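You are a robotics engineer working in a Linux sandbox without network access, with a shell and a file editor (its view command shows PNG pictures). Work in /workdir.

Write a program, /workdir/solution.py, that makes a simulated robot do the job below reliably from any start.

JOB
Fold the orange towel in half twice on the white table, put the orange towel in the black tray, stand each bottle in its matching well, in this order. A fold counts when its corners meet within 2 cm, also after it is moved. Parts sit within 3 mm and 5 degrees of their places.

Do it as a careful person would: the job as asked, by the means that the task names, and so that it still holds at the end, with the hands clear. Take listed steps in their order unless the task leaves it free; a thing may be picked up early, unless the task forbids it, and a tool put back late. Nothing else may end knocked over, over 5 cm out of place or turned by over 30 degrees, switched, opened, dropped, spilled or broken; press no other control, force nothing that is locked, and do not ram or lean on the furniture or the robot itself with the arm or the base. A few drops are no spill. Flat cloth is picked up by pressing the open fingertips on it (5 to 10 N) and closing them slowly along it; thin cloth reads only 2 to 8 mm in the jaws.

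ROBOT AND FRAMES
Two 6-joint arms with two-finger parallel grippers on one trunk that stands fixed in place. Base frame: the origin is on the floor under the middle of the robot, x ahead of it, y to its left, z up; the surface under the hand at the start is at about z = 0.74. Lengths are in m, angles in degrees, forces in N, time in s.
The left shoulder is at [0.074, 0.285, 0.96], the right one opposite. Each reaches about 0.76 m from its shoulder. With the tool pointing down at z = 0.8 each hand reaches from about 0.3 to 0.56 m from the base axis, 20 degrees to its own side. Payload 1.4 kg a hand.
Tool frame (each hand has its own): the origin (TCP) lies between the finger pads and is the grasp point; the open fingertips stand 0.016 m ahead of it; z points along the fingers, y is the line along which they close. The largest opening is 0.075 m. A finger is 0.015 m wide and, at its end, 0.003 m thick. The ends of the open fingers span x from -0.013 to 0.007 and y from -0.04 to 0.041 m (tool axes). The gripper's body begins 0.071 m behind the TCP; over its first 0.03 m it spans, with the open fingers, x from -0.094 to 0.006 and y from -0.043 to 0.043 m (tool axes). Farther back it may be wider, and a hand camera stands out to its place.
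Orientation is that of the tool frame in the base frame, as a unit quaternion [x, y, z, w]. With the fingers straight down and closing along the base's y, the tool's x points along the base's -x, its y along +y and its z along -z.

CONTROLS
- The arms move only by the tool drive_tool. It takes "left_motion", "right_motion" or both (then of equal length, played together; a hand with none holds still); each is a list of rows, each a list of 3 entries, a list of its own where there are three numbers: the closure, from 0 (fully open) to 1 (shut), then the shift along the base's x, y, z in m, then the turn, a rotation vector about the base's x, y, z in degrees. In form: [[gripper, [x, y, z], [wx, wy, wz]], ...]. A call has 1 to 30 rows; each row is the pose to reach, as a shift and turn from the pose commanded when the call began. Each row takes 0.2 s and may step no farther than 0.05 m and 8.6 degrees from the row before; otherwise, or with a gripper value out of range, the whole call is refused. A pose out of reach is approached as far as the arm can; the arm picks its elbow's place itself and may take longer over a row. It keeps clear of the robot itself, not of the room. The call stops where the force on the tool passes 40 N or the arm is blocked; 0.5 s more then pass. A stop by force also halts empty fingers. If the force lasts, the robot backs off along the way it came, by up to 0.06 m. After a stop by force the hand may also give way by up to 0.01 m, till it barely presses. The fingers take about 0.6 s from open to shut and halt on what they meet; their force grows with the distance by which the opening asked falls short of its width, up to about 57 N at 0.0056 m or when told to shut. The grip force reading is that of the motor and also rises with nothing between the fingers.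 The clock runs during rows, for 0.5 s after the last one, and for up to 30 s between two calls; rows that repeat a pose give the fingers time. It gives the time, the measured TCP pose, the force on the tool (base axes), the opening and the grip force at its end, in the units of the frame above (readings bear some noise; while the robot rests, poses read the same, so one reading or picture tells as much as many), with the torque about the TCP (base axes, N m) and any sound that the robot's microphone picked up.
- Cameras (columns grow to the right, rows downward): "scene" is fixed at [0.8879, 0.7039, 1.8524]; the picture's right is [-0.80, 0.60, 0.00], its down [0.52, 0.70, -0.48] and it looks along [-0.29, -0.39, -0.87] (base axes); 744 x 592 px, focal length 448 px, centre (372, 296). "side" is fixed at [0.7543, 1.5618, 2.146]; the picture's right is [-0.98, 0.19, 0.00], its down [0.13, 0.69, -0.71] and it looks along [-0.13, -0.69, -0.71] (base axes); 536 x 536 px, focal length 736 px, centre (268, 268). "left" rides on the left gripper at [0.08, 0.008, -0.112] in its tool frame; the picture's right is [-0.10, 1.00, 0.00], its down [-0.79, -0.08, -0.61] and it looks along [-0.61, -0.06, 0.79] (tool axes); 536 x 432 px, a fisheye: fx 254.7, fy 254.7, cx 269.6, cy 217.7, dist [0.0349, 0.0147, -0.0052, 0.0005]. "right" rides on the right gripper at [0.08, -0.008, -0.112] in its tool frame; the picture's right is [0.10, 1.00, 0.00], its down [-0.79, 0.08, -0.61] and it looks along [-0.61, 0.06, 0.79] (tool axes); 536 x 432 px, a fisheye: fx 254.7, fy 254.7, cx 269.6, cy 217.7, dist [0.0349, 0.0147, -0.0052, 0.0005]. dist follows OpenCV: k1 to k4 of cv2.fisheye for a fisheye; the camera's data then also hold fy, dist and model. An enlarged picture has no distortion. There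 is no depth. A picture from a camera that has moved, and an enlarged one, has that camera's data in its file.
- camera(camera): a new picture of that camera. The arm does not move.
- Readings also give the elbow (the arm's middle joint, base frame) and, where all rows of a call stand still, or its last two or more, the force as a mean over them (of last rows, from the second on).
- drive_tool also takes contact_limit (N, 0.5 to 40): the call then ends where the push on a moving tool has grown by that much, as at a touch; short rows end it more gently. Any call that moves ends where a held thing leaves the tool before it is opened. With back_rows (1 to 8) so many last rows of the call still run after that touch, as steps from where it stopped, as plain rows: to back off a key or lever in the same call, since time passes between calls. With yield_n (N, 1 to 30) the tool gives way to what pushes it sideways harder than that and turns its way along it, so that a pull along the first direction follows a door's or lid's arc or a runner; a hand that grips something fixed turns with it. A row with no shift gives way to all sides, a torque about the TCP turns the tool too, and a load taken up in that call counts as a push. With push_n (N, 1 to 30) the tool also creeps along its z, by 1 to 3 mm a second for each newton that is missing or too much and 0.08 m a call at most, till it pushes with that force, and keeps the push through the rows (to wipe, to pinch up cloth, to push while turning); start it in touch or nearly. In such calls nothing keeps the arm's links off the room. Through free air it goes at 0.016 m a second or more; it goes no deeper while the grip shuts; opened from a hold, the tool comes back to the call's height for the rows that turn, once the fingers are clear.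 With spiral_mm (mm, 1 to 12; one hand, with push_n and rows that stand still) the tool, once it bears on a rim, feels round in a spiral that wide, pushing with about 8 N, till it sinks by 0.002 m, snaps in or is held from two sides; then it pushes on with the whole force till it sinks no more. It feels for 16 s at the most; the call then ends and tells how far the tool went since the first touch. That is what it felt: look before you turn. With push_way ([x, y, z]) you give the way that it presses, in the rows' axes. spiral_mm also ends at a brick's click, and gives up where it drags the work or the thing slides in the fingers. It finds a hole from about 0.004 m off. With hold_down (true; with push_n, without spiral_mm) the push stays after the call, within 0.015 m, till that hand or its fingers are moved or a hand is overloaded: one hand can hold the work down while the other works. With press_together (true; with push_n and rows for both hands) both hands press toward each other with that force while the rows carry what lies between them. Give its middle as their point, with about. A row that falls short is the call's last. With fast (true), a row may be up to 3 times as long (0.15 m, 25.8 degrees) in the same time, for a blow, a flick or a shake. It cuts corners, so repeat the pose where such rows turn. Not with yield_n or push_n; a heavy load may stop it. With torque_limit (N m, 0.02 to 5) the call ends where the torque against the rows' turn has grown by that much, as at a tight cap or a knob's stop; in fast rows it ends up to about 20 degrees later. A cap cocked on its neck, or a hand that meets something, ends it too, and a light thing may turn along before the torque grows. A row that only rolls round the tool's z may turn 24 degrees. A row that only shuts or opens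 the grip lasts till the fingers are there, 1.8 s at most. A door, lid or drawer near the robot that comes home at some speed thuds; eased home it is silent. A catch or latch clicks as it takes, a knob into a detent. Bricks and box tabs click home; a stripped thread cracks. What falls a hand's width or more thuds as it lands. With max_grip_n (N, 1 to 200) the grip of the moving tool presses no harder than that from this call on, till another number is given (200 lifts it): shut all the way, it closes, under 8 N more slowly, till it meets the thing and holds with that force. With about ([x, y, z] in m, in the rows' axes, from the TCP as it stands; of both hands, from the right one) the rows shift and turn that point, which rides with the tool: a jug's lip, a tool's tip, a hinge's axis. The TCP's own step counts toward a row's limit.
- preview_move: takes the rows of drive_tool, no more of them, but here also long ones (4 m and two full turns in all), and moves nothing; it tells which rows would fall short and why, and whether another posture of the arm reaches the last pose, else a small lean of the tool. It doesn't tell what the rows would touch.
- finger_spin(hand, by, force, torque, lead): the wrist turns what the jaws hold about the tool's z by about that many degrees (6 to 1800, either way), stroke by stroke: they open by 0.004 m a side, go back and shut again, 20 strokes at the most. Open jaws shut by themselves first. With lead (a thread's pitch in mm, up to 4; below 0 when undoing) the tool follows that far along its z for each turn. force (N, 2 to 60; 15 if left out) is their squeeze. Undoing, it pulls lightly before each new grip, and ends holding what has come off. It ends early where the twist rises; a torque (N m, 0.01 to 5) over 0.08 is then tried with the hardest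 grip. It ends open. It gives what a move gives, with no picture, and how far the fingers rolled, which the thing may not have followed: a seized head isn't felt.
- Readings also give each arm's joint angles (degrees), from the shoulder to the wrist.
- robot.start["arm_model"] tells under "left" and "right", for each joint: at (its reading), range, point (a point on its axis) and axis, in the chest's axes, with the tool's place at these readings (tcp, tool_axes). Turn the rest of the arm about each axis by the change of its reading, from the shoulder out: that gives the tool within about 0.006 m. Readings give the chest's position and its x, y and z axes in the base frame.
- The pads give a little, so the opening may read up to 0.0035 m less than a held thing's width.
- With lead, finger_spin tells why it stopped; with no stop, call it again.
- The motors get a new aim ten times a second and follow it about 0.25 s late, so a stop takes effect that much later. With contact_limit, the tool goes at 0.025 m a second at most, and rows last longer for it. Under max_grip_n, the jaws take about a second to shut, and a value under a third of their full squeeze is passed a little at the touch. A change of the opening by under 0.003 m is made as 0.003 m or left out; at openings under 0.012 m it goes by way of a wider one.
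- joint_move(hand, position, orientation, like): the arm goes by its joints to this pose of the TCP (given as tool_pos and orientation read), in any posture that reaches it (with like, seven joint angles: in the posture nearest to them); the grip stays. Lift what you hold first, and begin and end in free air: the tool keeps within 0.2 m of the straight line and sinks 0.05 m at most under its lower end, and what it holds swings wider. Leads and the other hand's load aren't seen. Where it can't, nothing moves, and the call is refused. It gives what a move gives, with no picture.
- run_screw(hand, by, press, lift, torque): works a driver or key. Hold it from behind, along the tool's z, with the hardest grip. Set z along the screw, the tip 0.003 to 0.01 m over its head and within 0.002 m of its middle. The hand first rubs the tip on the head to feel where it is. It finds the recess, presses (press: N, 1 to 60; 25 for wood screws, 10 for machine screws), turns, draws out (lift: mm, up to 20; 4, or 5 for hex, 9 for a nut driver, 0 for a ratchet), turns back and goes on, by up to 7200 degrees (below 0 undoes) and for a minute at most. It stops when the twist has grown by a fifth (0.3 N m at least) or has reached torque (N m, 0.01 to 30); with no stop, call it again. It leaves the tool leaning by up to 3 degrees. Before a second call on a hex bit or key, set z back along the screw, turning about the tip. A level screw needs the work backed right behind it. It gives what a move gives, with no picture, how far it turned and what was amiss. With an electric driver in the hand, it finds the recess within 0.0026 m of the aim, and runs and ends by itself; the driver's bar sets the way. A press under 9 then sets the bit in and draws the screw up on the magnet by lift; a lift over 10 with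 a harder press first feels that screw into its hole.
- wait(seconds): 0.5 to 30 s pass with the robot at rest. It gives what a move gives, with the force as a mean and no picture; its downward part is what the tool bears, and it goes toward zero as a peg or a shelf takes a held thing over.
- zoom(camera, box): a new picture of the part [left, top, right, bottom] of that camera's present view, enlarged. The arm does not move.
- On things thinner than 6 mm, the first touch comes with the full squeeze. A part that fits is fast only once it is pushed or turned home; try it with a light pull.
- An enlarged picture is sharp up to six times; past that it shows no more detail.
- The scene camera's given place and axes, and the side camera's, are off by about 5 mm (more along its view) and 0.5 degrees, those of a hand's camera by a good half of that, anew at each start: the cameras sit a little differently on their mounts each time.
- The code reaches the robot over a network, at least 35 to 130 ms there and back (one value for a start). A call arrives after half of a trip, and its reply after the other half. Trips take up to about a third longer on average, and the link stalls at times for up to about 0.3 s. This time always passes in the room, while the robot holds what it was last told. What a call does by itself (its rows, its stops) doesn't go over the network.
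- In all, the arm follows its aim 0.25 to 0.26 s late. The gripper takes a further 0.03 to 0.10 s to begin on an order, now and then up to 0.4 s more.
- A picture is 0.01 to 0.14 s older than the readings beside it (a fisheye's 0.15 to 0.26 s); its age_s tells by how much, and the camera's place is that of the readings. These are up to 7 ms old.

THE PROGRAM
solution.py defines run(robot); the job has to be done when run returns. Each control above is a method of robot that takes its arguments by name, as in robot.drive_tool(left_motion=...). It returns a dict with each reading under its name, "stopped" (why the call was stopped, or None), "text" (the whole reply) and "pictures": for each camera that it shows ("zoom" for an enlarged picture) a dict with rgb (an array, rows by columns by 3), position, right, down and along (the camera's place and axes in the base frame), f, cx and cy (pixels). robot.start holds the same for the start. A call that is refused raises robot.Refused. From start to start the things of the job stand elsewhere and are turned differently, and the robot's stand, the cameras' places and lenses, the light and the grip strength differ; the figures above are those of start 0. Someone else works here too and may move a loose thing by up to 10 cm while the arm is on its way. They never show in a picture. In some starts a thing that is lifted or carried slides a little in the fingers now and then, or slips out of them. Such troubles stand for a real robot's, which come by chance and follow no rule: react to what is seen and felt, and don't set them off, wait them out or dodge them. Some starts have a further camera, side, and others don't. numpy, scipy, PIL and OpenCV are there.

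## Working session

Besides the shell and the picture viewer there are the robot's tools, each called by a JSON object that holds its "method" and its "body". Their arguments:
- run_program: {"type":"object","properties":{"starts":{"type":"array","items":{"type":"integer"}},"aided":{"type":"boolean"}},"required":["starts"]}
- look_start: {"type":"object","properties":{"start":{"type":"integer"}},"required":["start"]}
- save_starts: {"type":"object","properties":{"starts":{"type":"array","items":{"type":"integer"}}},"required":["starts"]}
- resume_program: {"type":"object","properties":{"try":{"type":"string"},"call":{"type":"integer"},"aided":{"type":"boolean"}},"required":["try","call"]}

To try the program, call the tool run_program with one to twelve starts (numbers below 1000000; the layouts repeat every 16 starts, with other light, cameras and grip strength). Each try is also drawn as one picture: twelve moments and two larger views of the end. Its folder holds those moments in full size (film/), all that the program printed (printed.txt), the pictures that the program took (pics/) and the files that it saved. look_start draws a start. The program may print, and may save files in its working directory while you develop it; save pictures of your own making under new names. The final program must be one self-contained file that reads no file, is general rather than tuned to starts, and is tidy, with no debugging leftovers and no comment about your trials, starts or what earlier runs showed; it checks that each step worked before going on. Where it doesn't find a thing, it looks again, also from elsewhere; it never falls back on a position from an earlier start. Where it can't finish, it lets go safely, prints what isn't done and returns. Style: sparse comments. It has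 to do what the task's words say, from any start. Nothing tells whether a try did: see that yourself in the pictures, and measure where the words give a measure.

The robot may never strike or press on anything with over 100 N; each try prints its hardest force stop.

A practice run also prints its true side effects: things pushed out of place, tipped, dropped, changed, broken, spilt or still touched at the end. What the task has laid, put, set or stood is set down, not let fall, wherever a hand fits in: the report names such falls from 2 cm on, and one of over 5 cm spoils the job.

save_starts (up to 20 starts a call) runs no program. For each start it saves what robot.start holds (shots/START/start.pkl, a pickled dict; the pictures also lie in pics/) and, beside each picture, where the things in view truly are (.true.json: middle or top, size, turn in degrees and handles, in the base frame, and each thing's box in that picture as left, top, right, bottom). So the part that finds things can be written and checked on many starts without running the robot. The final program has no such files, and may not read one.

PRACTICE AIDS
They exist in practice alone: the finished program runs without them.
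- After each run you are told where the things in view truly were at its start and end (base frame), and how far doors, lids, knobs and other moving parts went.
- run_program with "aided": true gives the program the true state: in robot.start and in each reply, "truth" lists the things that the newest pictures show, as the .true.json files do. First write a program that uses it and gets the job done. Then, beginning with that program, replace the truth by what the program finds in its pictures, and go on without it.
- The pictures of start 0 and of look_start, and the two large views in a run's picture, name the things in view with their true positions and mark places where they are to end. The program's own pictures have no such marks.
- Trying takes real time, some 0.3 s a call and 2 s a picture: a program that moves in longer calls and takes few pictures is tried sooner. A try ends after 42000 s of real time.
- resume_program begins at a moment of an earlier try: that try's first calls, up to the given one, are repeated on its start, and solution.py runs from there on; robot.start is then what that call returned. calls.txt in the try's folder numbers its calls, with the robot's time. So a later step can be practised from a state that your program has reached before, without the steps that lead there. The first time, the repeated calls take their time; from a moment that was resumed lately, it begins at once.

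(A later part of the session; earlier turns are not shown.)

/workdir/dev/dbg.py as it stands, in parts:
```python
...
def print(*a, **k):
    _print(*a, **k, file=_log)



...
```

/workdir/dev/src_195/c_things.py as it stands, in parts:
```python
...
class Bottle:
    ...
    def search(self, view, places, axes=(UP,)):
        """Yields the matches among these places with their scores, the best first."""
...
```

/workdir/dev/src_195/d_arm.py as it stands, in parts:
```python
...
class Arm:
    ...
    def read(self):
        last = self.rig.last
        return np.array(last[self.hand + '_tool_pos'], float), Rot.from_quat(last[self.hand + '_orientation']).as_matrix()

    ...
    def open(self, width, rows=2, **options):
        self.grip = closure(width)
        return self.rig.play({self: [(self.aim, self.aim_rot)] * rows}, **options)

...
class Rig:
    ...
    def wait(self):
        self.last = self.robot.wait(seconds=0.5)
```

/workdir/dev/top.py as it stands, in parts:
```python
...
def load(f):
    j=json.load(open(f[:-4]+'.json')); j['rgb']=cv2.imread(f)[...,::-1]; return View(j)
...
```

```bash
cd /workdir/runs/195_start491 && python3 - <<'E'
import json,glob,re
calls=[l.split() for l in open('calls.txt')]
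cams=[c for c in calls if c[3] in('camera','zoom')]
fs=sorted(glob.glob('pics/*.json'))
fs=[f for f in fs if not f.startswith('pics/000')]
print(len(cams),len(fs))
for c,f in zip(cams,fs):
    if 560<float(c[1])<790:
        d=json.load(open(f)); print(c[0],c[1],f[5:-5],[round(1000*x) for x in d['position']])
E
cat /workdir/dev/mont.py
```

```text
172 172
370 562.0 415_right [393, -287, 1135]
373 566.7 418_right [116, -279, 1057]
376 571.0 421_right [88, -313, 1102]
379 575.8 424_right [371, -186, 1122]
382 580.4 427_right [268, -338, 1157]
385 586.0 431_right [308, -106, 1169]
388 590.4 434_right [437, -46, 1002]
391 595.9 437_right [350, -251, 928]
394 599.8 440_right [370, -258, 848]
397 602.4 443_right [370, -255, 848]
401 610.9 447_right [427, -77, 930]
404 614.1 450_right [427, -37, 898]
407 616.9 454_right [430, -40, 898]
419 632.9 466_right [204, -362, 929]
422 637.0 469_right [230, -348, 851]
426 645.8 473_right [345, -20, 927]
429 649.1 476_right [347, 23, 895]
432 651.8 480_right [349, 21, 896]
435 654.6 483_right [348, 18, 895]
447 669.6 495_right [295, -318, 952]
450 673.1 498_right [303, -320, 874]
457 687.4 506_right [201, -180, 1143]
460 691.6 509_right [392, -287, 1137]
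463 696.9 512_right [117, -282, 1055]
466 702.0 515_right [90, -314, 1103]
469 707.0 518_right [372, -187, 1124]
472 711.9 521_right [269, -338, 1157]
475 717.4 524_right [306, -109, 1170]
478 721.4 527_right [435, -50, 1003]
481 726.6 531_right [131, -312, 1093]
484 731.6 534_right [406, -534, 923]
487 735.8 537_right [419, -510, 839]
491 745.7 541_right [451, -42, 916]
494 749.5 544_right [458, 2, 889]
497 752.4 547_right [461, -4, 893]
500 755.4 550_right [458, -3, 890]
503 758.4 553_right [461, -1, 892]
514 772.9 565_right [321, -405, 960]
517 776.4 568_right [328, -405, 885]
521 786.0 572_right [305, -74, 966]
524 789.1 575_right [303, -28, 935]
import sys
from PIL import Image, ImageDraw
# usage: mont.py out cols cellwidth files...
out,cols,cw=sys.argv[1],int(sys.argv[2]),int(sys.argv[3]); fs=sys.argv[4:]
ims=[Image.open(f).convert('RGB') for f in fs]
ims=[im.resize((cw,int(im.size[1]*cw/im.size[0])),Image.LANCZOS) for im in ims]
ch=max(im.size[1] for im in ims); rows=(len(ims)+cols-1)//cols
M=Image.new('RGB',(cw*cols,ch*rows))
for k,(im,f) in enumerate(zip(ims,fs)):
    ImageDraw.Draw(im).text((3,3),f.split('/')[-1][:-4],fill=(0,255,255))
    M.paste(im,((k%cols)*cw,(k//cols)*ch))
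M.save(out)
```

```bash
cd /workdir/runs/195_start491 && sed -n '444,458p' calls.txt; python3 /workdir/dev/mont.py /tmp/m.png 2 640 pics/434_right.png pics/495_right.png pics/498_right.png pics/506_right.png; ls pics | sed -n '/49[5-9]\|50[0-6]/p'; ls film
```

```text
444 664.7 s drive_tool
445 668.4 s drive_tool
446 669.5 s wait
447 669.6 s camera
448 671.9 s drive_tool
449 673.0 s wait
450 673.1 s camera
451 675.0 s drive_tool
452 680.6 s drive_tool
453 682.4 s drive_tool
454 684.1 s drive_tool
455 686.2 s drive_tool
456 687.3 s wait
457 687.4 s camera
458 690.4 s drive_tool
495_right.json
495_right.png
498_right.json
498_right.png
506_right.json
506_right.png
00_0s.png
01_41s.png
02_84s.png
03_123s.png
04_174s.png
05_248s.png
06_342s.png
07_473s.png
08_651s.png
09_764s.png
10_894s.png
11_1039s.png
```

View /tmp/m.png

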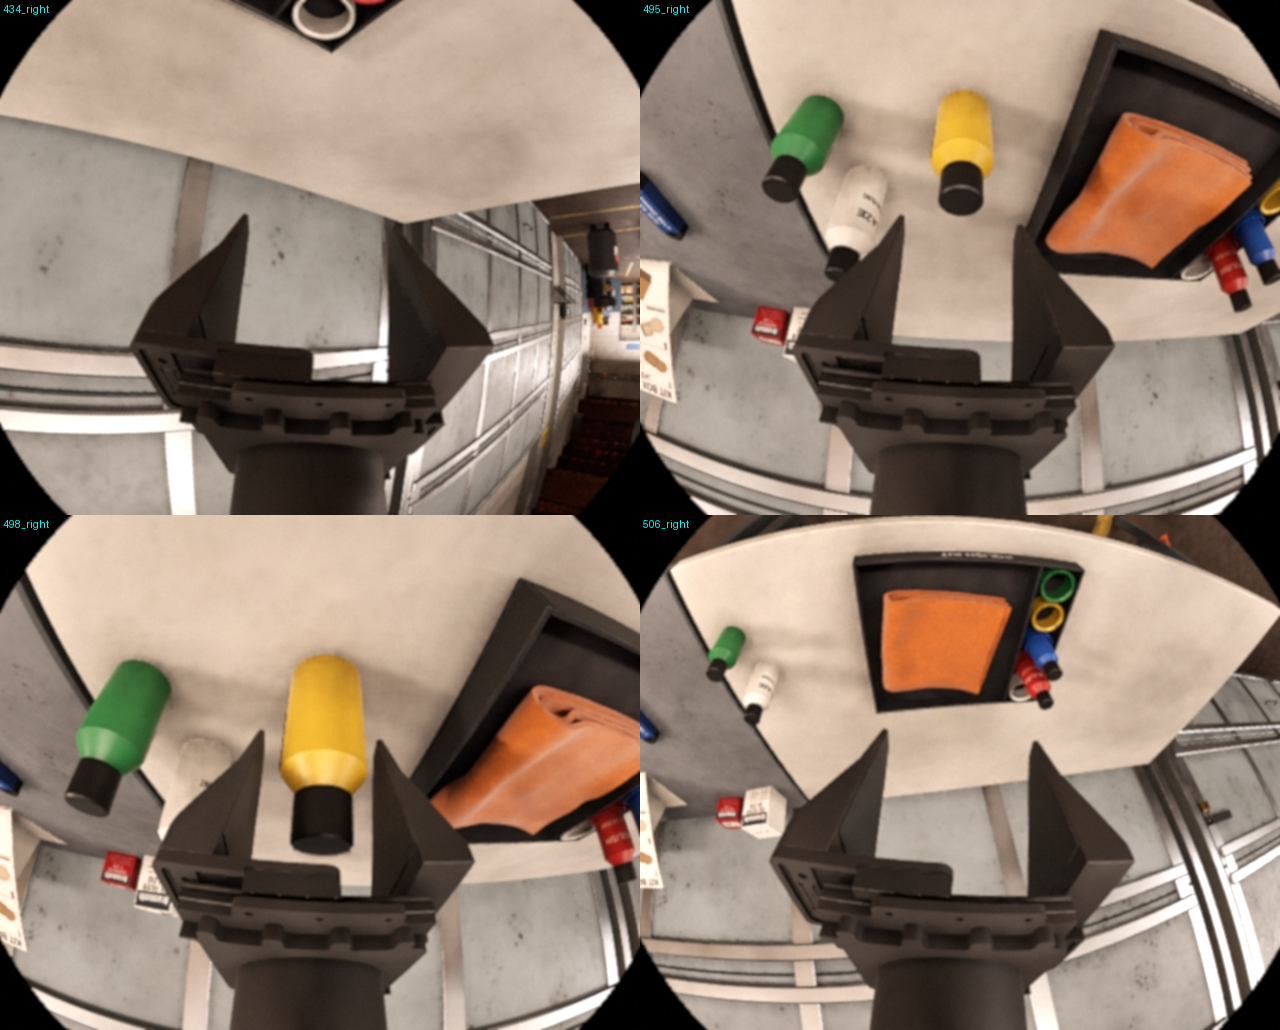

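```bash
cd /workdir && cat > solution.py <<'E'
def run(robot):
    print(robot.start['text'])
    for k in range(5):
        r = robot.zoom(camera='scene', box=[380, 130, 640, 340])
        print(r.get('time'), [(t['centre'], t.get('tilt')) for t in r.get('truth', []) if 'compound' in t['name'] and 'centre' in t])
E
```

```text
(no output)
```

{"method": "resume_program", "body": {"try": "195_start491", "call": 452, "aided": true}}

```text
start 491: the program ran to its end; ended at 681 s after 5 calls; force stops 0; side effects: pk compound on the floor; picture: runs/196_start491/film.png
truly, at the start (base frame, m): orange towel middle [0.482, 0.33, 0.759], its own corners [[0.441, 0.406, 0.744], [0.368, 0.296, 0.743], [0.646, 0.242, 0.745], [0.479, 0.433, 0.747]], 32% lying open; white table top [0.65, 0.115, 0.74], turned -90.0 degrees; black tray top [0.47, -0.108, 0.744], turned -90.0 degrees; glaze bottle middle [0.496, -0.403, 0.795], turned -163.0 degrees; polish bottle middle [0.49, -0.294, 0.795], turned -110.0 degrees; sealant bottle middle [0.338, -0.301, 0.79], turned 148.0 degrees; compound bottle middle [0.413, -0.314, 0.79], turned 54.0 degrees; wax bottle middle [0.42, -0.432, 0.785], turned 91.0 degrees; black tray middle [0.47, -0.075, 0.755], turned -90.0 degrees; timing belt middle [0.53, -0.735, 0.751], turned 0.0 degrees
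truly, at the end (base frame, m): orange towel middle [0.476, -0.113, 0.756], its own corners [[0.408, -0.014, 0.756], [0.405, -0.018, 0.752], [0.399, -0.022, 0.748], [0.403, -0.027, 0.769]], 26% lying open; white table top [0.65, 0.115, 0.74], turned -90.0 degrees; black tray top [0.47, -0.108, 0.744], turned -90.0 degrees; glaze bottle middle [0.496, -0.403, 0.795], turned -163.0 degrees; polish bottle middle [0.525, 0.044, 0.799], turned -50.0 degrees; sealant bottle middle [0.471, 0.044, 0.794], turned 138.0 degrees; compound bottle middle [-0.03, -0.45, 0.02], turned -87.0 degrees; wax bottle middle [0.42, -0.432, 0.785], turned 91.0 degrees; black tray middle [0.47, -0.075, 0.755], turned -90.0 degrees
time: 680.6
left_tool_pos: [0.2732, 0.4129, 0.9931]
left_orientation: [-0.174, 0.982, 0.025, 0.073]
left_contact_force: [-0.1, -0.1, 0.4]
left_wrist_torque: [0.02, -0.03, 0.02]
left_width: 0.075
left_grasp_force: 0.1
left_joint angles: [-26.4, -5.2, 0.0, 105.7, 70.7, 90.5, -6.3]
left_elbow: [0.056, 0.298, 1.2233]
right_tool_pos: [0.4168, -0.0231, 0.8784]
right_orientation: [-0.079, 0.98, 0.002, 0.182]
right_contact_force: [2.0, 0.7, 0.3]
right_wrist_torque: [-0.01, 0.01, 0.0]
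right_width: 0.0048
right_grasp_force: 0.0
right_joint angles: [39.5, 34.6, 0.0, 82.3, 45.5, 101.6, 28.4]
right_elbow: [0.191, -0.192, 1.1772]
right joints allow a turn about the tool's z of: [90.0, -150.0]
chest position: [0.0001, -0.0, 0.9601]
chest axes: [[1.0, 0.0, 0.0], [0.0, 1.0, 0.0], [0.0, 0.0, 1.0]]
heard: thud
stopped in row 20 (right hand): the held thing left the tool; the commanded pose is now the measured one
None [([-0.034, -0.329, 0.022], 91)]
None [([-0.035, -0.358, 0.02], 90)]
None [([-0.033, -0.39, 0.02], 90)]
None [([-0.032, -0.419, 0.02], 90)]
None [([-0.03, -0.44, 0.02], 90)]
```

```bash
cd /workdir && cp dev/final_195.py solution.py
```

```text
(no output)
```

```bash
cd /workdir/runs && grep -l "bottle left the fingers" */log.txt | head -40; echo; for f in $(grep -l "bottle left the fingers" */log.txt | tail -8); do echo "== $f"; grep -B3 -A0 "bottle left the fingers" $f | cut -c1-220 | tail -4; grep -A40 "bottle left the fingers" $f | grep "spot" | grep False | head -1 | cut -c1-200; done; echo; grep -l "sunk" */log.txt | wc -l; cat */log.txt | grep -c sunk
```

```text
042_start14/log.txt
044_start14/log.txt
093_start12/log.txt
093_start14/log.txt
093_start2/log.txt
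093_start5/log.txt
093_start8/log.txt
124_start24/log.txt
145_start160/log.txt
146_start175/log.txt
147_start190/log.txt
147_start193/log.txt
151_start208/log.txt

== 093_start5/log.txt
[454 p116] straddle 0.9677 [ 0.4 -1.2 -3. ] [0.001  0.0122 0.9999]
[455 p116] route 0.3511 20 0.0728
[456 p116] call right astray [ -77.3 -206.8    1.2] 0.3000 stopped in row 11 (right hand): the held thing left the tool; the commanded pose is now the measured one
[456 p116] setback the white bottle left the fingers
[408 p104] spot red False 1.4633 0.7833 0.8707 foot [381.1 -39.6 757.2] err [132.5 294.1 -20.2]
== 093_start8/log.txt
[367 p93] straddle 0.7742 [ 2.3 -0.5 -5.7] [-0.6268 -0.702   0.3382]
[370 p94] straddle 0.7581 [ 2.7 -0.7 -2.8] [-0.6295 -0.7019  0.3331]
[373 p95] straddle 0.7258 [ 1.9  0.6 -2.1] [-0.6257 -0.7075  0.3284]
[374 p95] setback the white bottle left the fingers
[382 p97] spot yellow False 1.6813 0.9355 0.4372 foot [ 672.9 -317.9  755.3] err [ 56.9 -12.5 -36. ]
== 124_start24/log.txt
[433 p105] straddle 0.8710 [-4.9 -4.8 -3.5] [-0.7241 -0.6487  0.2344]
[436 p106] straddle 0.8065 [ 3.9  0.1 -2.9] [-0.6758 -0.7034  0.2201]
[439 p107] straddle 0.8548 [ 1.6 -0.1 -0.7] [-0.654  -0.7208  0.2297]
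[440 p107] setback the red bottle left the fingers
[448 p109] spot green False 0.9721 0.8833 0.0000 foot [534.9  -6.7 768.1] err [164.5 219.1  22.8]
== 145_start160/log.txt
[428 p105] straddle 0.9677 [-1.4542 -0.0951 -0.0348] [0.011  0.0059 0.9999]
[429 p105] route 0.3617 21 0.0824
[430 p105] call right astray [-213.1 -288.9  -15.2] 98.5000 stopped in row 4 (right hand): the held thing left the tool; the commanded pose is now the measured one
[430 p105] setback the white bottle left the fingers
[438 p107] spot white False 1.6636 0.9310 0.9028 foot [494.8   2.9 760.6] err [201.  296.5 -20.6]
== 146_start175/log.txt
[403 p103] straddle 1.0000 [0.3463 0.2801 0.6388] [-0.0087  0.0007  1.    ]
[404 p103] route 0.2104 13 0.0848
[405 p103] call right astray [ 136.6 -113.   -16.9] 8.6000 stopped in row 6 (right hand): the held thing left the tool; the commanded pose is now the measured one
[405 p103] setback the red bottle left the fingers
[413 p105] spot yellow False 1.1102 0.4800 0.1250 foot [ 439.3 -340.2  760. ] err [ 34.3   3.8 -30. ]
== 147_start190/log.txt
[409 p107] straddle 1.0000 [2.2 1.  0.4] [-0.0041  0.0046  1.    ]
[410 p107] route 0.3525 20 0.0849
[411 p107] call right astray [ -60.4 -286.9  -13.8] 16.6000 stopped in row 6 (right hand): the held thing left the tool; the commanded pose is now the measured one
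[411 p107] setback the yellow bottle left the fingers
[419 p109] spot yellow False 0.9107 0.8065 0.0000 foot [ 585.8 -108.2  778.8] err [213.6 192.2  31.7]
== 147_start193/log.txt
[611 p141] straddle 0.9677 [ 0.4 -1.8 -2.8] [-0.0084 -0.0024  1.    ]
[612 p141] route 0.3036 18 0.0853
[613 p141] call right astray [  55.1 -199.4   -2.2] 6.9000 stopped in row 10 (right hand): the held thing left the tool; the commanded pose is now the measured one
[613 p141] setback the yellow bottle left the fingers
[621 p143] spot yellow False 1.0000 0.7907 0.0000 foot [530.6 -58.4 794.1] err [ 50.8 158.7   9.4]
== 151_start208/log.txt
[430 p108] straddle 0.9355 [-0.1682 -0.8557  1.1338] [0.0063 0.0223 0.9997]
[431 p108] route 0.3638 21 0.0807
[432 p108] call right astray [-205.2 -284.1  -12.2] 97.1000 stopped in row 5 (right hand): the held thing left the tool; the commanded pose is now the measured one
[432 p108] setback the white bottle left the fingers
[440 p110] spot white False 1.7002 0.5172 1.0000 foot [565.   20.1 763.4] err [267.7 316.8 -34.1]

110
572
```

```bash
cd /workdir && sed -n '/^class Arm/,$p' src/d_arm.py
```

```text
class Arm:
    """One arm: keeps the commanded pose, turns paths into rows and looks through the hand's camera."""

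    def __init__(self, rig, hand):
        self.rig, self.hand = rig, hand
        start = rig.robot.start
        self.kin = Kinematics(start['arm_model'][hand], np.array(start['chest position']))
        self.white, self.floor = balance(start['pictures'][hand]['rgb']), TABLE
        self.offsets, self.mount, self.calibrated = np.zeros(6), np.zeros(3), 0.8
        self.aim, self.aim_rot, self.grip = self.pos, self.rot, closure(self.width)

    def true(self, pos, rot, sign=1):
        """A pose as read with the joints' offsets taken out or, with sign -1, the other way round."""
        return self.kin.offset_pose(pos, rot, sign * self.offsets)

    def correct(self, offsets):
        aim = self.true(self.aim, self.aim_rot, -1)
        self.offsets = offsets
        self.aim, self.aim_rot = self.true(*aim)

    def margin(self, pos, rot, most_roll=124):
        return self.kin.margin(pos, rot, self.offsets, most_roll)

    @property
    def read(self):
        last = self.rig.last
        return np.array(last[self.hand + '_tool_pos'], float), Rot.from_quat(last[self.hand + '_orientation']).as_matrix()

    @property
    def pos(self):
        return self.true(*self.read)[0]

    @property
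    def rot(self):
        return self.true(*self.read)[1]

    @property
    def width(self):
        return float(self.rig.last[self.hand + '_width'])

    @property
    def force(self):
        return np.array(self.rig.last[self.hand + '_contact_force'], float)

    @property
    def tips(self):
        return self.pos + self.rot @ TIPS

    @property
    def lowest(self):
        return self.tips[2] - np.abs(self.rot[2, :2]) @ [TIP_HALF, self.width / 2]

    def radial(self, point):
        return heading(point[:2] - self.kin.base)

    def eased(self, point, rot, need=16, about=TIPS):
        """The pose that puts a point of the tool here, leaned and rolled no more than the reach asks for."""
        best = (-1e9, None)
        for deg in sorted(range(-30, 80, 2), key=abs):
            lean = leaning(self.radial(point), deg) @ rot
            roll = math.degrees(self.kin.angles(point - lean @ about, lean)[0][5] - self.offsets[5])
            lean = lean @ turn(UP, np.clip(roll, -116, 116) - roll)
            pos = point - lean @ about
            best = max(best, (self.margin(pos, lean, 134) - 0.02 * abs(deg), (pos, lean)), key=lambda b: b[0])
            if best[0] > need:
                break
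        return best[1]

    def steps(self, path, step=0.04, count=None):
        """Poses one row apart along a path of (position, rotation)."""
        poses, a = [], (self.aim, self.aim_rot)
        for b in path:
            n = count or max(1, math.ceil(dist(a[0], b[0]) / step - 1e-6), math.ceil(angle(a[1], b[1]) / 7.4))
            while True:
                leg = [between(a, b, i / n) for i in range(n + 1)]
                if max(angle(u[1], v[1]) for u, v in zip(leg, leg[1:])) <= 7.5:
                    break
                n += 1
            poses, a = poses + leg[1:], b
        return poses

    def rows(self, poses):
        """The rows for these poses; the grip may be a list of closures, of which the last one stays."""
        origin, turned = self.true(self.aim, self.aim_rot, -1)
        grips = np.concatenate([np.atleast_1d(self.grip), np.full(len(poses), np.ravel(self.grip)[-1])])
        self.grip = float(grips[-1])
        return [[float(grip), (pos - origin).tolist(), Rot.from_matrix(rot @ turned.T).as_rotvec(degrees=True).tolist()]
                for grip, (pos, rot) in zip(grips, (self.true(*pose, -1) for pose in poses))]

    def follow(self, path, step=0.04, **options):
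        return self.rig.play({self: self.steps(path, step)}, **options)

    def shift(self, by, step=0.02, **options):
        return self.follow([(self.aim + by, self.aim_rot)], step, **options)

    def nudge(self, by, turned=np.eye(3), rise=0.02):
        """Corrects the pose by coming at it anew from above and from one side, so that the joints' friction always acts alike."""
        aim, rot = self.aim + by, turned @ self.aim_rot
        out = at(aim[:2] - self.kin.base, 0)
        aside = 0.01 * (np.cross(UP, out) - out)
        return self.follow([(aim + UP * rise + aside, rot), (aim + UP * rise * 0.6, rot), (aim, rot)], 0.012)

    def travel(self, pos, rot, width=None):
        """Goes to a pose by way of a height that is clear of all things."""
        if width is not None:
            self.grip = closure(width)
        a, b = (self.aim, self.aim_rot), (pos, rot)
        if dist(a[0][:2], b[0][:2]) > 0.03 or angle(a[1], b[1]) > 25:
            corners = [a] + [(at(p, max(p[2], TABLE + 0.17 + 0.06 * abs(r[2, 0]))), r) for p, r in (a, b)] + [b]
        else:
            corners = [a, b]
        path = []
        for u, v in zip(corners, corners[1:]):
            n = math.ceil(max(dist(u[0], v[0]) / 0.04, angle(u[1], v[1]) / 6.5) - 1e-3)
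            path += [self.eased(*between(u, v, (i + 1) / n), 10, np.zeros(3)) for i in range(n)]
        return self.follow(path[:-1] + [b], 0.044)

    def open(self, width, rows=2, **options):
        self.grip = closure(width)
        return self.rig.play({self: [(self.aim, self.aim_rot)] * rows}, **options)

    def shut_along(self, poses, lead, **options):
        """Shuts the fingers evenly along these poses, some rows ahead of the last; it goes on where shifting cloth has ended the call."""
        grips = np.minimum(np.linspace(self.grip, 1 + (1 - self.grip) * lead / (len(poses) - lead), len(poses) + 1)[1:], 1)
        for _ in range(3):
            self.grip = grips
            shut = self.follow(poses, **options)
            if 'left the tool' not in self.rig.last['text']:
                break
            done = np.searchsorted(grips, closure(self.width) - 0.04)
            poses, grips = poses[done:done + 1] * 3 + poses[done:], np.concatenate([[closure(self.width)] * 3, grips[done:]])
        return shut or self.open(0, 5)

    def look(self):
        self.rig.wait()
        pic = self.rig.robot.camera(camera=self.hand)['pictures'][self.hand]
        view, (pos, rot) = View(pic, self.white), self.read
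        view.pos, view.rot = self.pos + self.rot @ ((view.pos - pos) @ rot + self.mount), self.rot @ rot.T @ view.rot
        if self.width > MAX_OPEN - 0.002 and self.calibrated < 0.92:
            self.calibrate(view)
        hide_hand(view, self.pos, self.rot, self.width)
        hide_plate(view)
        return view

    @staticmethod
    def coverage(points, pos, rot):
        """The share of these points that the camera sees past the fingers from a pose."""
        rays = unit((points - pos) @ rot - CAMERA)
        ahead = np.degrees(np.arctan2(-rays[:, 0], rays[:, 2]))
        return (ramp(ahead, -10, -4) * ramp(ahead, np.where(np.abs(rays[:, 1]) < 0.17, 48, 32), 26) * (np.abs(rays[:, 1]) < 0.7)).mean()

    def overlook(self, points):
        """Looks at these points from where the camera best takes them in."""
        middle, best = points.mean(0), (-1e9, None)
        for back, z, tilt, spin in itertools.product(np.arange(-0.06, 0.31, 0.03), np.arange(0.93, 1.14, 0.025),
                                                     range(0, 46, 5), (0, -30, 30)):
            out = self.radial(middle)
            pos, rot = at(middle[:2] - back * way(out), z), leaning(out, tilt) @ tool_rot(out + spin)
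            if pos[0] < 0.2 or self.margin(pos, rot) < 12:
                continue
            eye = pos + rot @ CAMERA - middle
            slant = math.degrees(math.acos(unit(eye)[2]))
            score = self.coverage(points, pos, rot) - 0.003 * slant - 0.2 * np.linalg.norm(eye) - 0.0003 * abs(spin)
            best = max(best, (score, (pos, rot)), key=lambda b: b[0])
        self.travel(*best[1], MAX_OPEN)
        return self.look()

    def peer(self, point):
        """Looks straight down on a point from close by."""
        self.travel(*self.eased(at(point, TABLE + 0.21), tool_rot(self.radial(point) - 90, -15), about=CAMERA), MAX_OPEN)
        return self.look()

    def vantages(self, points, count):
        """Poses that all have these points in view and differ as much as they can."""
        draws, poses = np.random.default_rng(0).uniform(-1, 1, (3000, 6)), []
        for x, y, z, spin, ahead, aside in draws:
            pos = at(points.mean(0)[:2] + [0.17 * x - 0.05, 0.28 * y], 1.01 + 0.08 * z)
            out = self.radial(pos)
            rot = leaning(out, 20 + 25 * ahead) @ leaning(out + 90, 25 * aside) @ tool_rot(out + 70 * spin)
            if pos[0] > 0.23 and self.margin(pos, rot) > 14:
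                poses.append((self.coverage(points, pos, rot), pos, rot))
        poses = [pose[1:] for pose in sorted(poses, key=lambda pose: -pose[0])[:40]]
        angles = np.array([self.kin.angles(*pose)[0] for pose in poses]) * [1, 1, 1, 1, 1, 0.3]
        chosen = [0]
        while len(chosen) < count:
            chosen.append(np.linalg.norm(angles[:, None] - angles[chosen], axis=-1).min(1).argmax())
        return [poses[i] for i in chosen]

    def calibrate(self, view):
        """Measures how the camera sits on its mount from the outline of the open fingers."""
        corners = np.array([[-0.0179, 0.0228], [0.0029, 0.0043], [0.0026, 0.0014], [-0.0067, 0.0013], [-0.032, 0.0062]])
        edge = np.concatenate([np.linspace(a, b, 4, endpoint=False) for a, b in zip(corners, corners[1:])])
        edge, pos, rot = at(edge + [0, MAX_OPEN / 2], 0.0185), self.pos, self.rot
        x, found = view.fit(lambda x: [(pos + (e + x) @ rot.T, 1) for e in (edge[::-1], edge * [1, -1, 1])], [0.004, 0.004, 0.005])
        if found > self.calibrated:
            self.mount, self.calibrated = self.mount - x, found
            view.pos = view.pos - rot @ x
            LOG('mount', self.hand, 1000 * self.mount, found)

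    def park(self):
        side = math.copysign(1, self.kin.base[1])
        self.travel(*self.eased(np.array([0.28, 0.42 * side, 0.98]), tool_rot(20 * side)), MAX_OPEN)


class Rig:
    """Both arms and the latest readings."""

    def __init__(self, robot):
        self.robot, self.last = robot, robot.start
        self.left, self.right = Arm(self, 'left'), Arm(self, 'right')

    def play(self, plans, **options):
        """Runs poses on one or both arms; tells whether they got there."""
        n = max(len(poses) for poses in plans.values())
        for i in range(0, n, 30):
            parts = {arm: (poses + poses[-1:] * n)[i:min(n, i + 30)] for arm, poses in plans.items()}
            self.last = self.robot.drive_tool(**options, **{arm.hand + '_motion': arm.rows(poses) for arm, poses in parts.items()})
            arrived, short = not self.last['stopped'], 'out of reach' in self.last['text']
            for arm, poses in parts.items():
                arm.aim, arm.aim_rot = poses[-1]
                astray = dist(arm.pos, arm.aim) > (0.012 if short else 0.045) or angle(arm.rot, arm.aim_rot) > (3 if short else 12)
                LOG('call', arm, astray)
                if astray or self.last['stopped']:
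                    arm.aim, arm.aim_rot, arrived = arm.pos, arm.rot, False
            if not arrived:
                return False
        return True

    def together(self, paths, step=0.03, **options):
        """Moves both arms through paths of equally many legs, leg by leg in step."""
        plans, start = {arm: [] for arm in paths}, {arm: (arm.aim, arm.aim_rot) for arm in paths}
        for legs in zip(*paths.values()):
            n = max(len(arm.steps([leg], step)) for arm, leg in zip(paths, legs))
            for arm, leg in zip(paths, legs):
                plans[arm] += arm.steps([leg], count=n)
                arm.aim, arm.aim_rot = leg
        for arm in paths:
            arm.aim, arm.aim_rot = start[arm]
        return self.play(plans, **options)

    def wait(self):
        self.last = self.robot.wait(seconds=0.5)
```

```bash
cd /workdir && cat > dev/slip.py <<'E'
import numpy as np
GRIP, ROWS, SHOTS = 30, 12, 40
def run(robot):
    s = robot.wait(seconds=0.5)
    print(s['right_tool_pos'], s['right_orientation'], s['right_width'])
    r = robot.drive_tool(right_motion=[[1, [0, 0, 0], [0, 0, 0]]] * 2, max_grip_n=GRIP)
    d = np.array([0.4168, -0.0231, 0.8784]) - r['right_tool_pos']
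    print(r['right_width'], r['right_grasp_force'], d)
    rows = [[1, [0, 0, d[2] * t], [0, 0, 0]] for t in (0.33, 0.66, 1)] + [[1, [d[0] * t, d[1] * t, d[2]], [0, 0, 0]] for t in np.linspace(0, 1, ROWS - 2)[1:]]
    r = robot.drive_tool(right_motion=rows)
    print(r['time'], r['right_tool_pos'], r['right_width'], r['stopped'])
    for k in range(SHOTS):
        r = robot.zoom(camera='scene', box=[380, 130, 640, 340])
        b = [(t['centre'], t.get('tilt')) for t in r.get('truth', []) if 'compound' in t['name'] and 'centre' in t]
        print(k, b)
        if not b or b[0][0][2] < 0.6:
            break
    r = robot.wait(seconds=0.5)
    print(r['time'], r['right_tool_pos'], r['right_width'], r['stopped'])
E
cp dev/slip.py solution.py
```

```text
(no output)
```

{"method": "resume_program", "body": {"try": "195_start491", "call": 450, "aided": true}}

```text
start 491: the program ran to its end; ended at 687 s after 44 calls; force stops 0; side effects: none; picture: runs/197_start491/film.png
truly, at the start (base frame, m): orange towel middle [0.482, 0.33, 0.759], its own corners [[0.441, 0.406, 0.744], [0.368, 0.296, 0.743], [0.646, 0.242, 0.745], [0.479, 0.433, 0.747]], 32% lying open; white table top [0.65, 0.115, 0.74], turned -90.0 degrees; black tray top [0.47, -0.108, 0.744], turned -90.0 degrees; glaze bottle middle [0.496, -0.403, 0.795], turned -163.0 degrees; polish bottle middle [0.49, -0.294, 0.795], turned -110.0 degrees; sealant bottle middle [0.338, -0.301, 0.79], turned 148.0 degrees; compound bottle middle [0.413, -0.314, 0.79], turned 54.0 degrees; wax bottle middle [0.42, -0.432, 0.785], turned 91.0 degrees; black tray middle [0.47, -0.075, 0.755], turned -90.0 degrees; timing belt middle [0.53, -0.735, 0.751], turned 0.0 degrees
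truly, at the end (base frame, m): orange towel middle [0.477, -0.114, 0.756], its own corners [[0.413, -0.019, 0.755], [0.41, -0.022, 0.749], [0.405, -0.026, 0.747], [0.415, -0.033, 0.764]], 26% lying open; white table top [0.65, 0.115, 0.74], turned -90.0 degrees; black tray top [0.47, -0.108, 0.744], turned -90.0 degrees; glaze bottle middle [0.496, -0.403, 0.795], turned -163.0 degrees; polish bottle middle [0.525, 0.044, 0.799], turned -50.0 degrees; sealant bottle middle [0.471, 0.044, 0.794], turned 138.0 degrees; compound bottle middle [0.36, -0.022, 0.775], turned 38.0 degrees; wax bottle middle [0.42, -0.432, 0.785], turned 91.0 degrees; black tray middle [0.47, -0.075, 0.755], turned -90.0 degrees
[0.4165, -0.3165, 0.7956] [0.002, 0.984, -0.019, 0.175] 0.0576
0.0376 30.8 [0.0007 0.2921 0.0836]
680.6 [0.4171, -0.0249, 0.8781] 0.0 stopped in row 12 (right hand): the held thing left the tool; the commanded pose is now the measured one
0 [([0.36, -0.022, 0.775], 76)]
1 [([0.36, -0.022, 0.775], 76)]
2 [([0.36, -0.022, 0.775], 76)]
3 [([0.36, -0.022, 0.775], 76)]
4 [([0.36, -0.022, 0.775], 76)]
5 [([0.36, -0.022, 0.775], 76)]
6 [([0.36, -0.022, 0.775], 76)]
7 [([0.36, -0.022, 0.775], 76)]
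8 [([0.36, -0.022, 0.775], 76)]
9 [([0.36, -0.022, 0.775], 76)]
10 [([0.36, -0.022, 0.775], 76)]
11 [([0.36, -0.022, 0.775], 76)]
12 [([0.36, -0.022, 0.775], 76)]
13 [([0.36, -0.022, 0.775], 76)]
14 [([0.36, -0.022, 0.775], 76)]
15 [([0.36, -0.022, 0.775], 76)]
16 [([0.36, -0.022, 0.775], 76)]
17 [([0.36, -0.022, 0.775], 76)]
18 [([0.36, -0.022, 0.775], 76)]
19 [([0.36, -0.022, 0.775], 76)]
20 [([0.36, -0.022, 0.775], 76)]
21 [([0.36, -0.022, 0.775], 76)]
22 [([0.36, -0.022, 0.775], 76)]
23 [([0.36, -0.022, 0.775], 76)]
24 [([0.36, -0.022, 0.775], 76)]
25 [([0.36, -0.022, 0.775], 76)]
26 [([0.36, -0.022, 0.775], 76)]
27 [([0.36, -0.022, 0.775], 76)]
28 [([0.36, -0.022, 0.775], 76)]
29 [([0.36, -0.022, 0.775], 76)]
30 [([0.36, -0.022, 0.775], 76)]
31 [([0.36, -0.022, 0.775], 76)]
32 [([0.36, -0.022, 0.775], 76)]
33 [([0.36, -0.022, 0.775], 76)]
34 [([0.36, -0.022, 0.775], 76)]
35 [([0.36, -0.022, 0.775], 76)]
36 [([0.36, -0.022, 0.775], 76)]
37 [([0.36, -0.022, 0.775], 76)]
38 [([0.36, -0.022, 0.775], 76)]
39 [([0.36, -0.022, 0.775], 76)]
686.5 [0.4171, -0.0247, 0.8781] 0.0 None
```

```bash
cd /workdir && cp dev/final_195.py solution.py
```

```text
(no output)
```

```bash
cd /workdir && cat > dev/slip.py <<'E'
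import numpy as np
GRIP, SHOTS = 30, 30
def run(robot):
    r = robot.drive_tool(right_motion=[[1, [0, 0, 0], [0, 0, 0]]] * 2, max_grip_n=GRIP)
    d = np.array([0.4168, -0.0231, 0.8784]) - r['right_tool_pos']
    print(r['time'], r['right_width'], r['right_grasp_force'], d)
    rows = [[1, [0, 0, d[2] * t], [0, 0, 0]] for t in (0.5, 1)]
    r = robot.drive_tool(right_motion=rows)
    print(r['time'], r['right_tool_pos'], r['right_width'], r['stopped'])
    last = None
    for k in range(SHOTS):
        r = robot.zoom(camera='scene', box=[380, 130, 640, 340])
        b = [(t['centre'], t.get('tilt')) for t in r.get('truth', []) if 'compound' in t['name'] and 'centre' in t]
        if b != last:
            print(k, b)
        last = b
        if not b or b[0][0][2] < 0.6:
            break
    r = robot.wait(seconds=0.5)
    print(r['time'], r['right_tool_pos'], r['right_width'], r['stopped'])
E
cp dev/slip.py solution.py
```

```text
(no output)
```

{"method": "resume_program", "body": {"try": "195_start491", "call": 450, "aided": true}}

```text
start 491: the program ran to its end; ended at 681 s after 33 calls; force stops 0; side effects: pk compound is still touched; picture: runs/198_start491/film.png
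truly, at the start (base frame, m): orange towel middle [0.482, 0.33, 0.759], its own corners [[0.441, 0.406, 0.744], [0.368, 0.296, 0.743], [0.646, 0.242, 0.745], [0.479, 0.433, 0.747]], 32% lying open; white table top [0.65, 0.115, 0.74], turned -90.0 degrees; black tray top [0.47, -0.108, 0.744], turned -90.0 degrees; glaze bottle middle [0.496, -0.403, 0.795], turned -163.0 degrees; polish bottle middle [0.49, -0.294, 0.795], turned -110.0 degrees; sealant bottle middle [0.338, -0.301, 0.79], turned 148.0 degrees; compound bottle middle [0.413, -0.314, 0.79], turned 54.0 degrees; wax bottle middle [0.42, -0.432, 0.785], turned 91.0 degrees; black tray middle [0.47, -0.075, 0.755], turned -90.0 degrees; timing belt middle [0.53, -0.735, 0.751], turned 0.0 degrees
truly, at the end (base frame, m): orange towel middle [0.476, -0.114, 0.757], its own corners [[0.406, -0.016, 0.757], [0.401, -0.019, 0.753], [0.398, -0.023, 0.748], [0.406, -0.027, 0.77]], 26% lying open; white table top [0.65, 0.115, 0.74], turned -90.0 degrees; black tray top [0.47, -0.108, 0.744], turned -90.0 degrees; glaze bottle middle [0.496, -0.403, 0.795], turned -163.0 degrees; polish bottle middle [0.525, 0.044, 0.799], turned -50.0 degrees; sealant bottle middle [0.471, 0.044, 0.794], turned 138.0 degrees; compound bottle middle [0.409, -0.316, 0.868], turned 55.0 degrees; wax bottle middle [0.42, -0.432, 0.785], turned 91.0 degrees; black tray middle [0.47, -0.075, 0.755], turned -90.0 degrees
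675.0 0.0376 30.5 [0.0012 0.2935 0.0843]
676.0 [0.4123, -0.3167, 0.8735] 0.0376 None
0 [([0.409, -0.316, 0.868], 2)]
680.9 [0.4122, -0.3168, 0.8734] 0.0376 None
```

```bash
cd /workdir && cp dev/final_195.py solution.py
```

```text
(no output)
```

```bash
cd /workdir && cat > dev/slip.py <<'E'
import numpy as np
GRIP = 30
def run(robot):
    r = robot.drive_tool(right_motion=[[1, [0, 0, 0], [0, 0, 0]]] * 2, max_grip_n=GRIP)
    d = np.array([0.4168, -0.0031, 0.8784]) - r['right_tool_pos']
    print(r['time'], r['right_width'], r['right_grasp_force'], d)
    rows = [[1, [0, 0, d[2] * t], [0, 0, 0]] for t in (0.25, 0.5, 0.75, 1)] + [[1, [d[0] * t, d[1] * t, d[2]], [0, 0, 0]] for t in np.linspace(0, 1, 18)[1:]]
    r = robot.drive_tool(right_motion=rows)
    print(r['time'], r['right_tool_pos'], r['right_width'], r['stopped'])
    for k in range(2):
        r = robot.zoom(camera='scene', box=[380, 130, 640, 340])
        print([(t['centre'], t.get('tilt')) for t in r.get('truth', []) if 'compound' in t['name'] and 'centre' in t])
        robot.wait(seconds=2)
E
cp dev/slip.py solution.py
```

```text
(no output)
```

{"method": "resume_program", "body": {"try": "195_start491", "call": 450, "aided": true}}

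```text
start 491: the program ran to its end; ended at 685 s after 6 calls; force stops 0; side effects: pk compound is still touched; picture: runs/199_start491/film.png
truly, at the start (base frame, m): orange towel middle [0.482, 0.33, 0.759], its own corners [[0.441, 0.406, 0.744], [0.368, 0.296, 0.743], [0.646, 0.242, 0.745], [0.479, 0.433, 0.747]], 32% lying open; white table top [0.65, 0.115, 0.74], turned -90.0 degrees; black tray top [0.47, -0.108, 0.744], turned -90.0 degrees; glaze bottle middle [0.496, -0.403, 0.795], turned -163.0 degrees; polish bottle middle [0.49, -0.294, 0.795], turned -110.0 degrees; sealant bottle middle [0.338, -0.301, 0.79], turned 148.0 degrees; compound bottle middle [0.413, -0.314, 0.79], turned 54.0 degrees; wax bottle middle [0.42, -0.432, 0.785], turned 91.0 degrees; black tray middle [0.47, -0.075, 0.755], turned -90.0 degrees; timing belt middle [0.53, -0.735, 0.751], turned 0.0 degrees
truly, at the end (base frame, m): orange towel middle [0.476, -0.114, 0.757], its own corners [[0.406, -0.016, 0.757], [0.401, -0.019, 0.753], [0.398, -0.023, 0.748], [0.406, -0.027, 0.77]], 26% lying open; white table top [0.65, 0.115, 0.74], turned -90.0 degrees; black tray top [0.47, -0.108, 0.744], turned -90.0 degrees; glaze bottle middle [0.496, -0.403, 0.795], turned -163.0 degrees; polish bottle middle [0.525, 0.044, 0.799], turned -50.0 degrees; sealant bottle middle [0.471, 0.044, 0.794], turned 138.0 degrees; compound bottle middle [0.412, -0.007, 0.865], turned 55.0 degrees; wax bottle middle [0.42, -0.432, 0.785], turned 91.0 degrees; black tray middle [0.47, -0.075, 0.755], turned -90.0 degrees
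675.0 0.0376 30.5 [0.0012 0.3135 0.0843]
679.8 [0.4149, -0.0035, 0.872] 0.0376 None
[([0.412, -0.007, 0.865], 3)]
[([0.412, -0.007, 0.865], 3)]
```

```bash
cd /workdir && sed 's/^GRIP = 30/GRIP = 14/' dev/slip.py > solution.py
```

```text
(no output)
```

{"method": "resume_program", "body": {"try": "195_start491", "call": 450, "aided": true}}

```text
start 491: the program ran to its end; ended at 686 s after 6 calls; force stops 0; side effects: pk compound is still touched; picture: runs/200_start491/film.png
truly, at the start (base frame, m): orange towel middle [0.482, 0.33, 0.759], its own corners [[0.441, 0.406, 0.744], [0.368, 0.296, 0.743], [0.646, 0.242, 0.745], [0.479, 0.433, 0.747]], 32% lying open; white table top [0.65, 0.115, 0.74], turned -90.0 degrees; black tray top [0.47, -0.108, 0.744], turned -90.0 degrees; glaze bottle middle [0.496, -0.403, 0.795], turned -163.0 degrees; polish bottle middle [0.49, -0.294, 0.795], turned -110.0 degrees; sealant bottle middle [0.338, -0.301, 0.79], turned 148.0 degrees; compound bottle middle [0.413, -0.314, 0.79], turned 54.0 degrees; wax bottle middle [0.42, -0.432, 0.785], turned 91.0 degrees; black tray middle [0.47, -0.075, 0.755], turned -90.0 degrees; timing belt middle [0.53, -0.735, 0.751], turned 0.0 degrees
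truly, at the end (base frame, m): orange towel middle [0.476, -0.114, 0.757], its own corners [[0.406, -0.016, 0.757], [0.401, -0.019, 0.753], [0.398, -0.023, 0.748], [0.406, -0.027, 0.77]], 26% lying open; white table top [0.65, 0.115, 0.74], turned -90.0 degrees; black tray top [0.47, -0.108, 0.744], turned -90.0 degrees; glaze bottle middle [0.496, -0.403, 0.795], turned -163.0 degrees; polish bottle middle [0.525, 0.044, 0.799], turned -50.0 degrees; sealant bottle middle [0.471, 0.044, 0.794], turned 138.0 degrees; compound bottle middle [0.415, -0.008, 0.865], turned 55.0 degrees; wax bottle middle [0.42, -0.432, 0.785], turned 91.0 degrees; black tray middle [0.47, -0.075, 0.755], turned -90.0 degrees
675.4 0.0386 10.4 [0.0023 0.3124 0.0844]
680.2 [0.416, -0.0041, 0.8729] 0.0386 None
[([0.415, -0.008, 0.865], 3)]
[([0.415, -0.008, 0.865], 3)]
```

```bash
cd /workdir && cp dev/final_195.py solution.py
```

```text
(no output)
```

```bash
cd /workdir/runs && python3 - <<'E'
import re,glob,json,numpy as np
for f in sorted(glob.glob('*/log.txt')):
    L=open(f).read().split('\n')
    for i,l in enumerate(L):
        if 'bottle left the fingers' in l and 'left the tool' in L[i-1]:
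            col=l.split('the ')[1].split()[0]
            plan=[x for x in L[:i] if ' plan ' in x][-1]
            before=[x for x in L[:i] if f'spot {col}' in x][-1]
            after=[x for x in L[i:] if f'spot {col}' in x][:1]
            def tr(x):
                m=re.findall(r'\[([^\]p]*)\]',x)
                try: return (np.array(m[-2].split(),float)-np.array(m[-1].split(),float)).round()
                except Exception: return None
            nxt=[x for x in L[i:] if ' hover '+col in x][:1]
            good=[x for x in L[i:] if f'spot {col}' in x and np.abs(np.array(re.findall(r'\[([^\]p]*)\]',x)[-1].split(),float)).max()<15][:1] if 'err [' in before else []
            print(f,col,re.search(r'row \d+',L[i-1]).group(),'from',tr(before),'to',good and tr(good[0]),re.findall(r'\(\((.*)\)\)',plan), re.findall(r'astray (\[.*?\])',L[i-1]), re.findall(r'\)\) (\[.*?\])',plan))
E
```

```text
044_start14/log.txt white row 9 from [ 437. -388.  740.] to [] ['-0.0000 45.0000) (20.0000 45.0000'] ['[-159.1 -326.5  -50.3]'] ['[0.5963 0.0431 0.744 ]']
093_start12/log.txt yellow row 5 from [ 321. -295.  740.] to [ 324. -269.  740.] ['9.9912 20.4117) (10.0000 20.0000'] ['[ -65.  -276.2   -1. ]'] ['[0.4096 0.0604 0.744 ]']
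093_start14/log.txt green row 6 from [ 788. -208.  740.] to [] ['10.0000 75.0000) (30.0000 75.0000'] ['[339.  141.9  19.4]'] ['[ 0.4112 -0.386   0.74  ]']
093_start2/log.txt red row 7 from [ 319. -304.  740.] to [ 321. -236.  740.] ['29.9866 24.4320) (20.0000 25.0000'] ['[ -39.6 -281.2  -12.8]'] ['[0.369  0.0964 0.744 ]']
093_start5/log.txt red row 10 from [ 202. -494.  740.] to [ 228. -382.  740.] ['-10.0000 10.0000) (40.0000 10.0000'] ['[-118.3 -272.4   -4.1]'] ['[ 0.3775 -0.0501  0.744 ]']
093_start5/log.txt white row 11 from [ 297. -412.  740.] to [ 319. -295.  786.] ['-30.0026 4.4169) (-30.0000 5.0000'] ['[ -77.3 -206.8    1.2]'] ['[ 0.4323 -0.0494  0.744 ]']
145_start160/log.txt white row 4 from [ 265. -332.  740.] to [ 259. -334.  740.] ['-69.7359 14.8021) (30.0000 15.0000'] ['[-213.1 -288.9  -15.2]'] ['[ 0.4805 -0.0071  0.744 ]']
146_start175/log.txt red row 6 from [ 578. -117.  740.] to [ 567. -100.  740.] ['20.0000 25.0000) (10.0000 25.0000'] ['[ 136.6 -113.   -16.9]'] ['[0.4134 0.048  0.744 ]']
147_start190/log.txt yellow row 6 from [ 339. -334.  740.] to [] ['-10.0000 20.0000) (10.0000 20.0000'] ['[ -60.4 -286.9  -13.8]'] ['[0.4283 0.0434 0.744 ]']
147_start193/log.txt yellow row 10 from [ 449. -331.  740.] to [ 411. -270.  783.] ['9.9994 0.4098) (-0.0000 0.0000'] ['[  55.1 -199.4   -2.2]'] ['[ 0.3607 -0.0089  0.744 ]']
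151_start208/log.txt white row 5 from [ 266. -333.  740.] to [ 258. -336.  740.] ['-69.7774 14.9853) (30.0000 15.0000'] ['[-205.2 -284.1  -12.2]'] ['[ 0.4801 -0.0068  0.744 ]']
```

```bash
cd /workdir && cmp solution.py dev/final_195.py && cmp solution.py runs/195_start491/solution.py && echo same
```

```text
same
```

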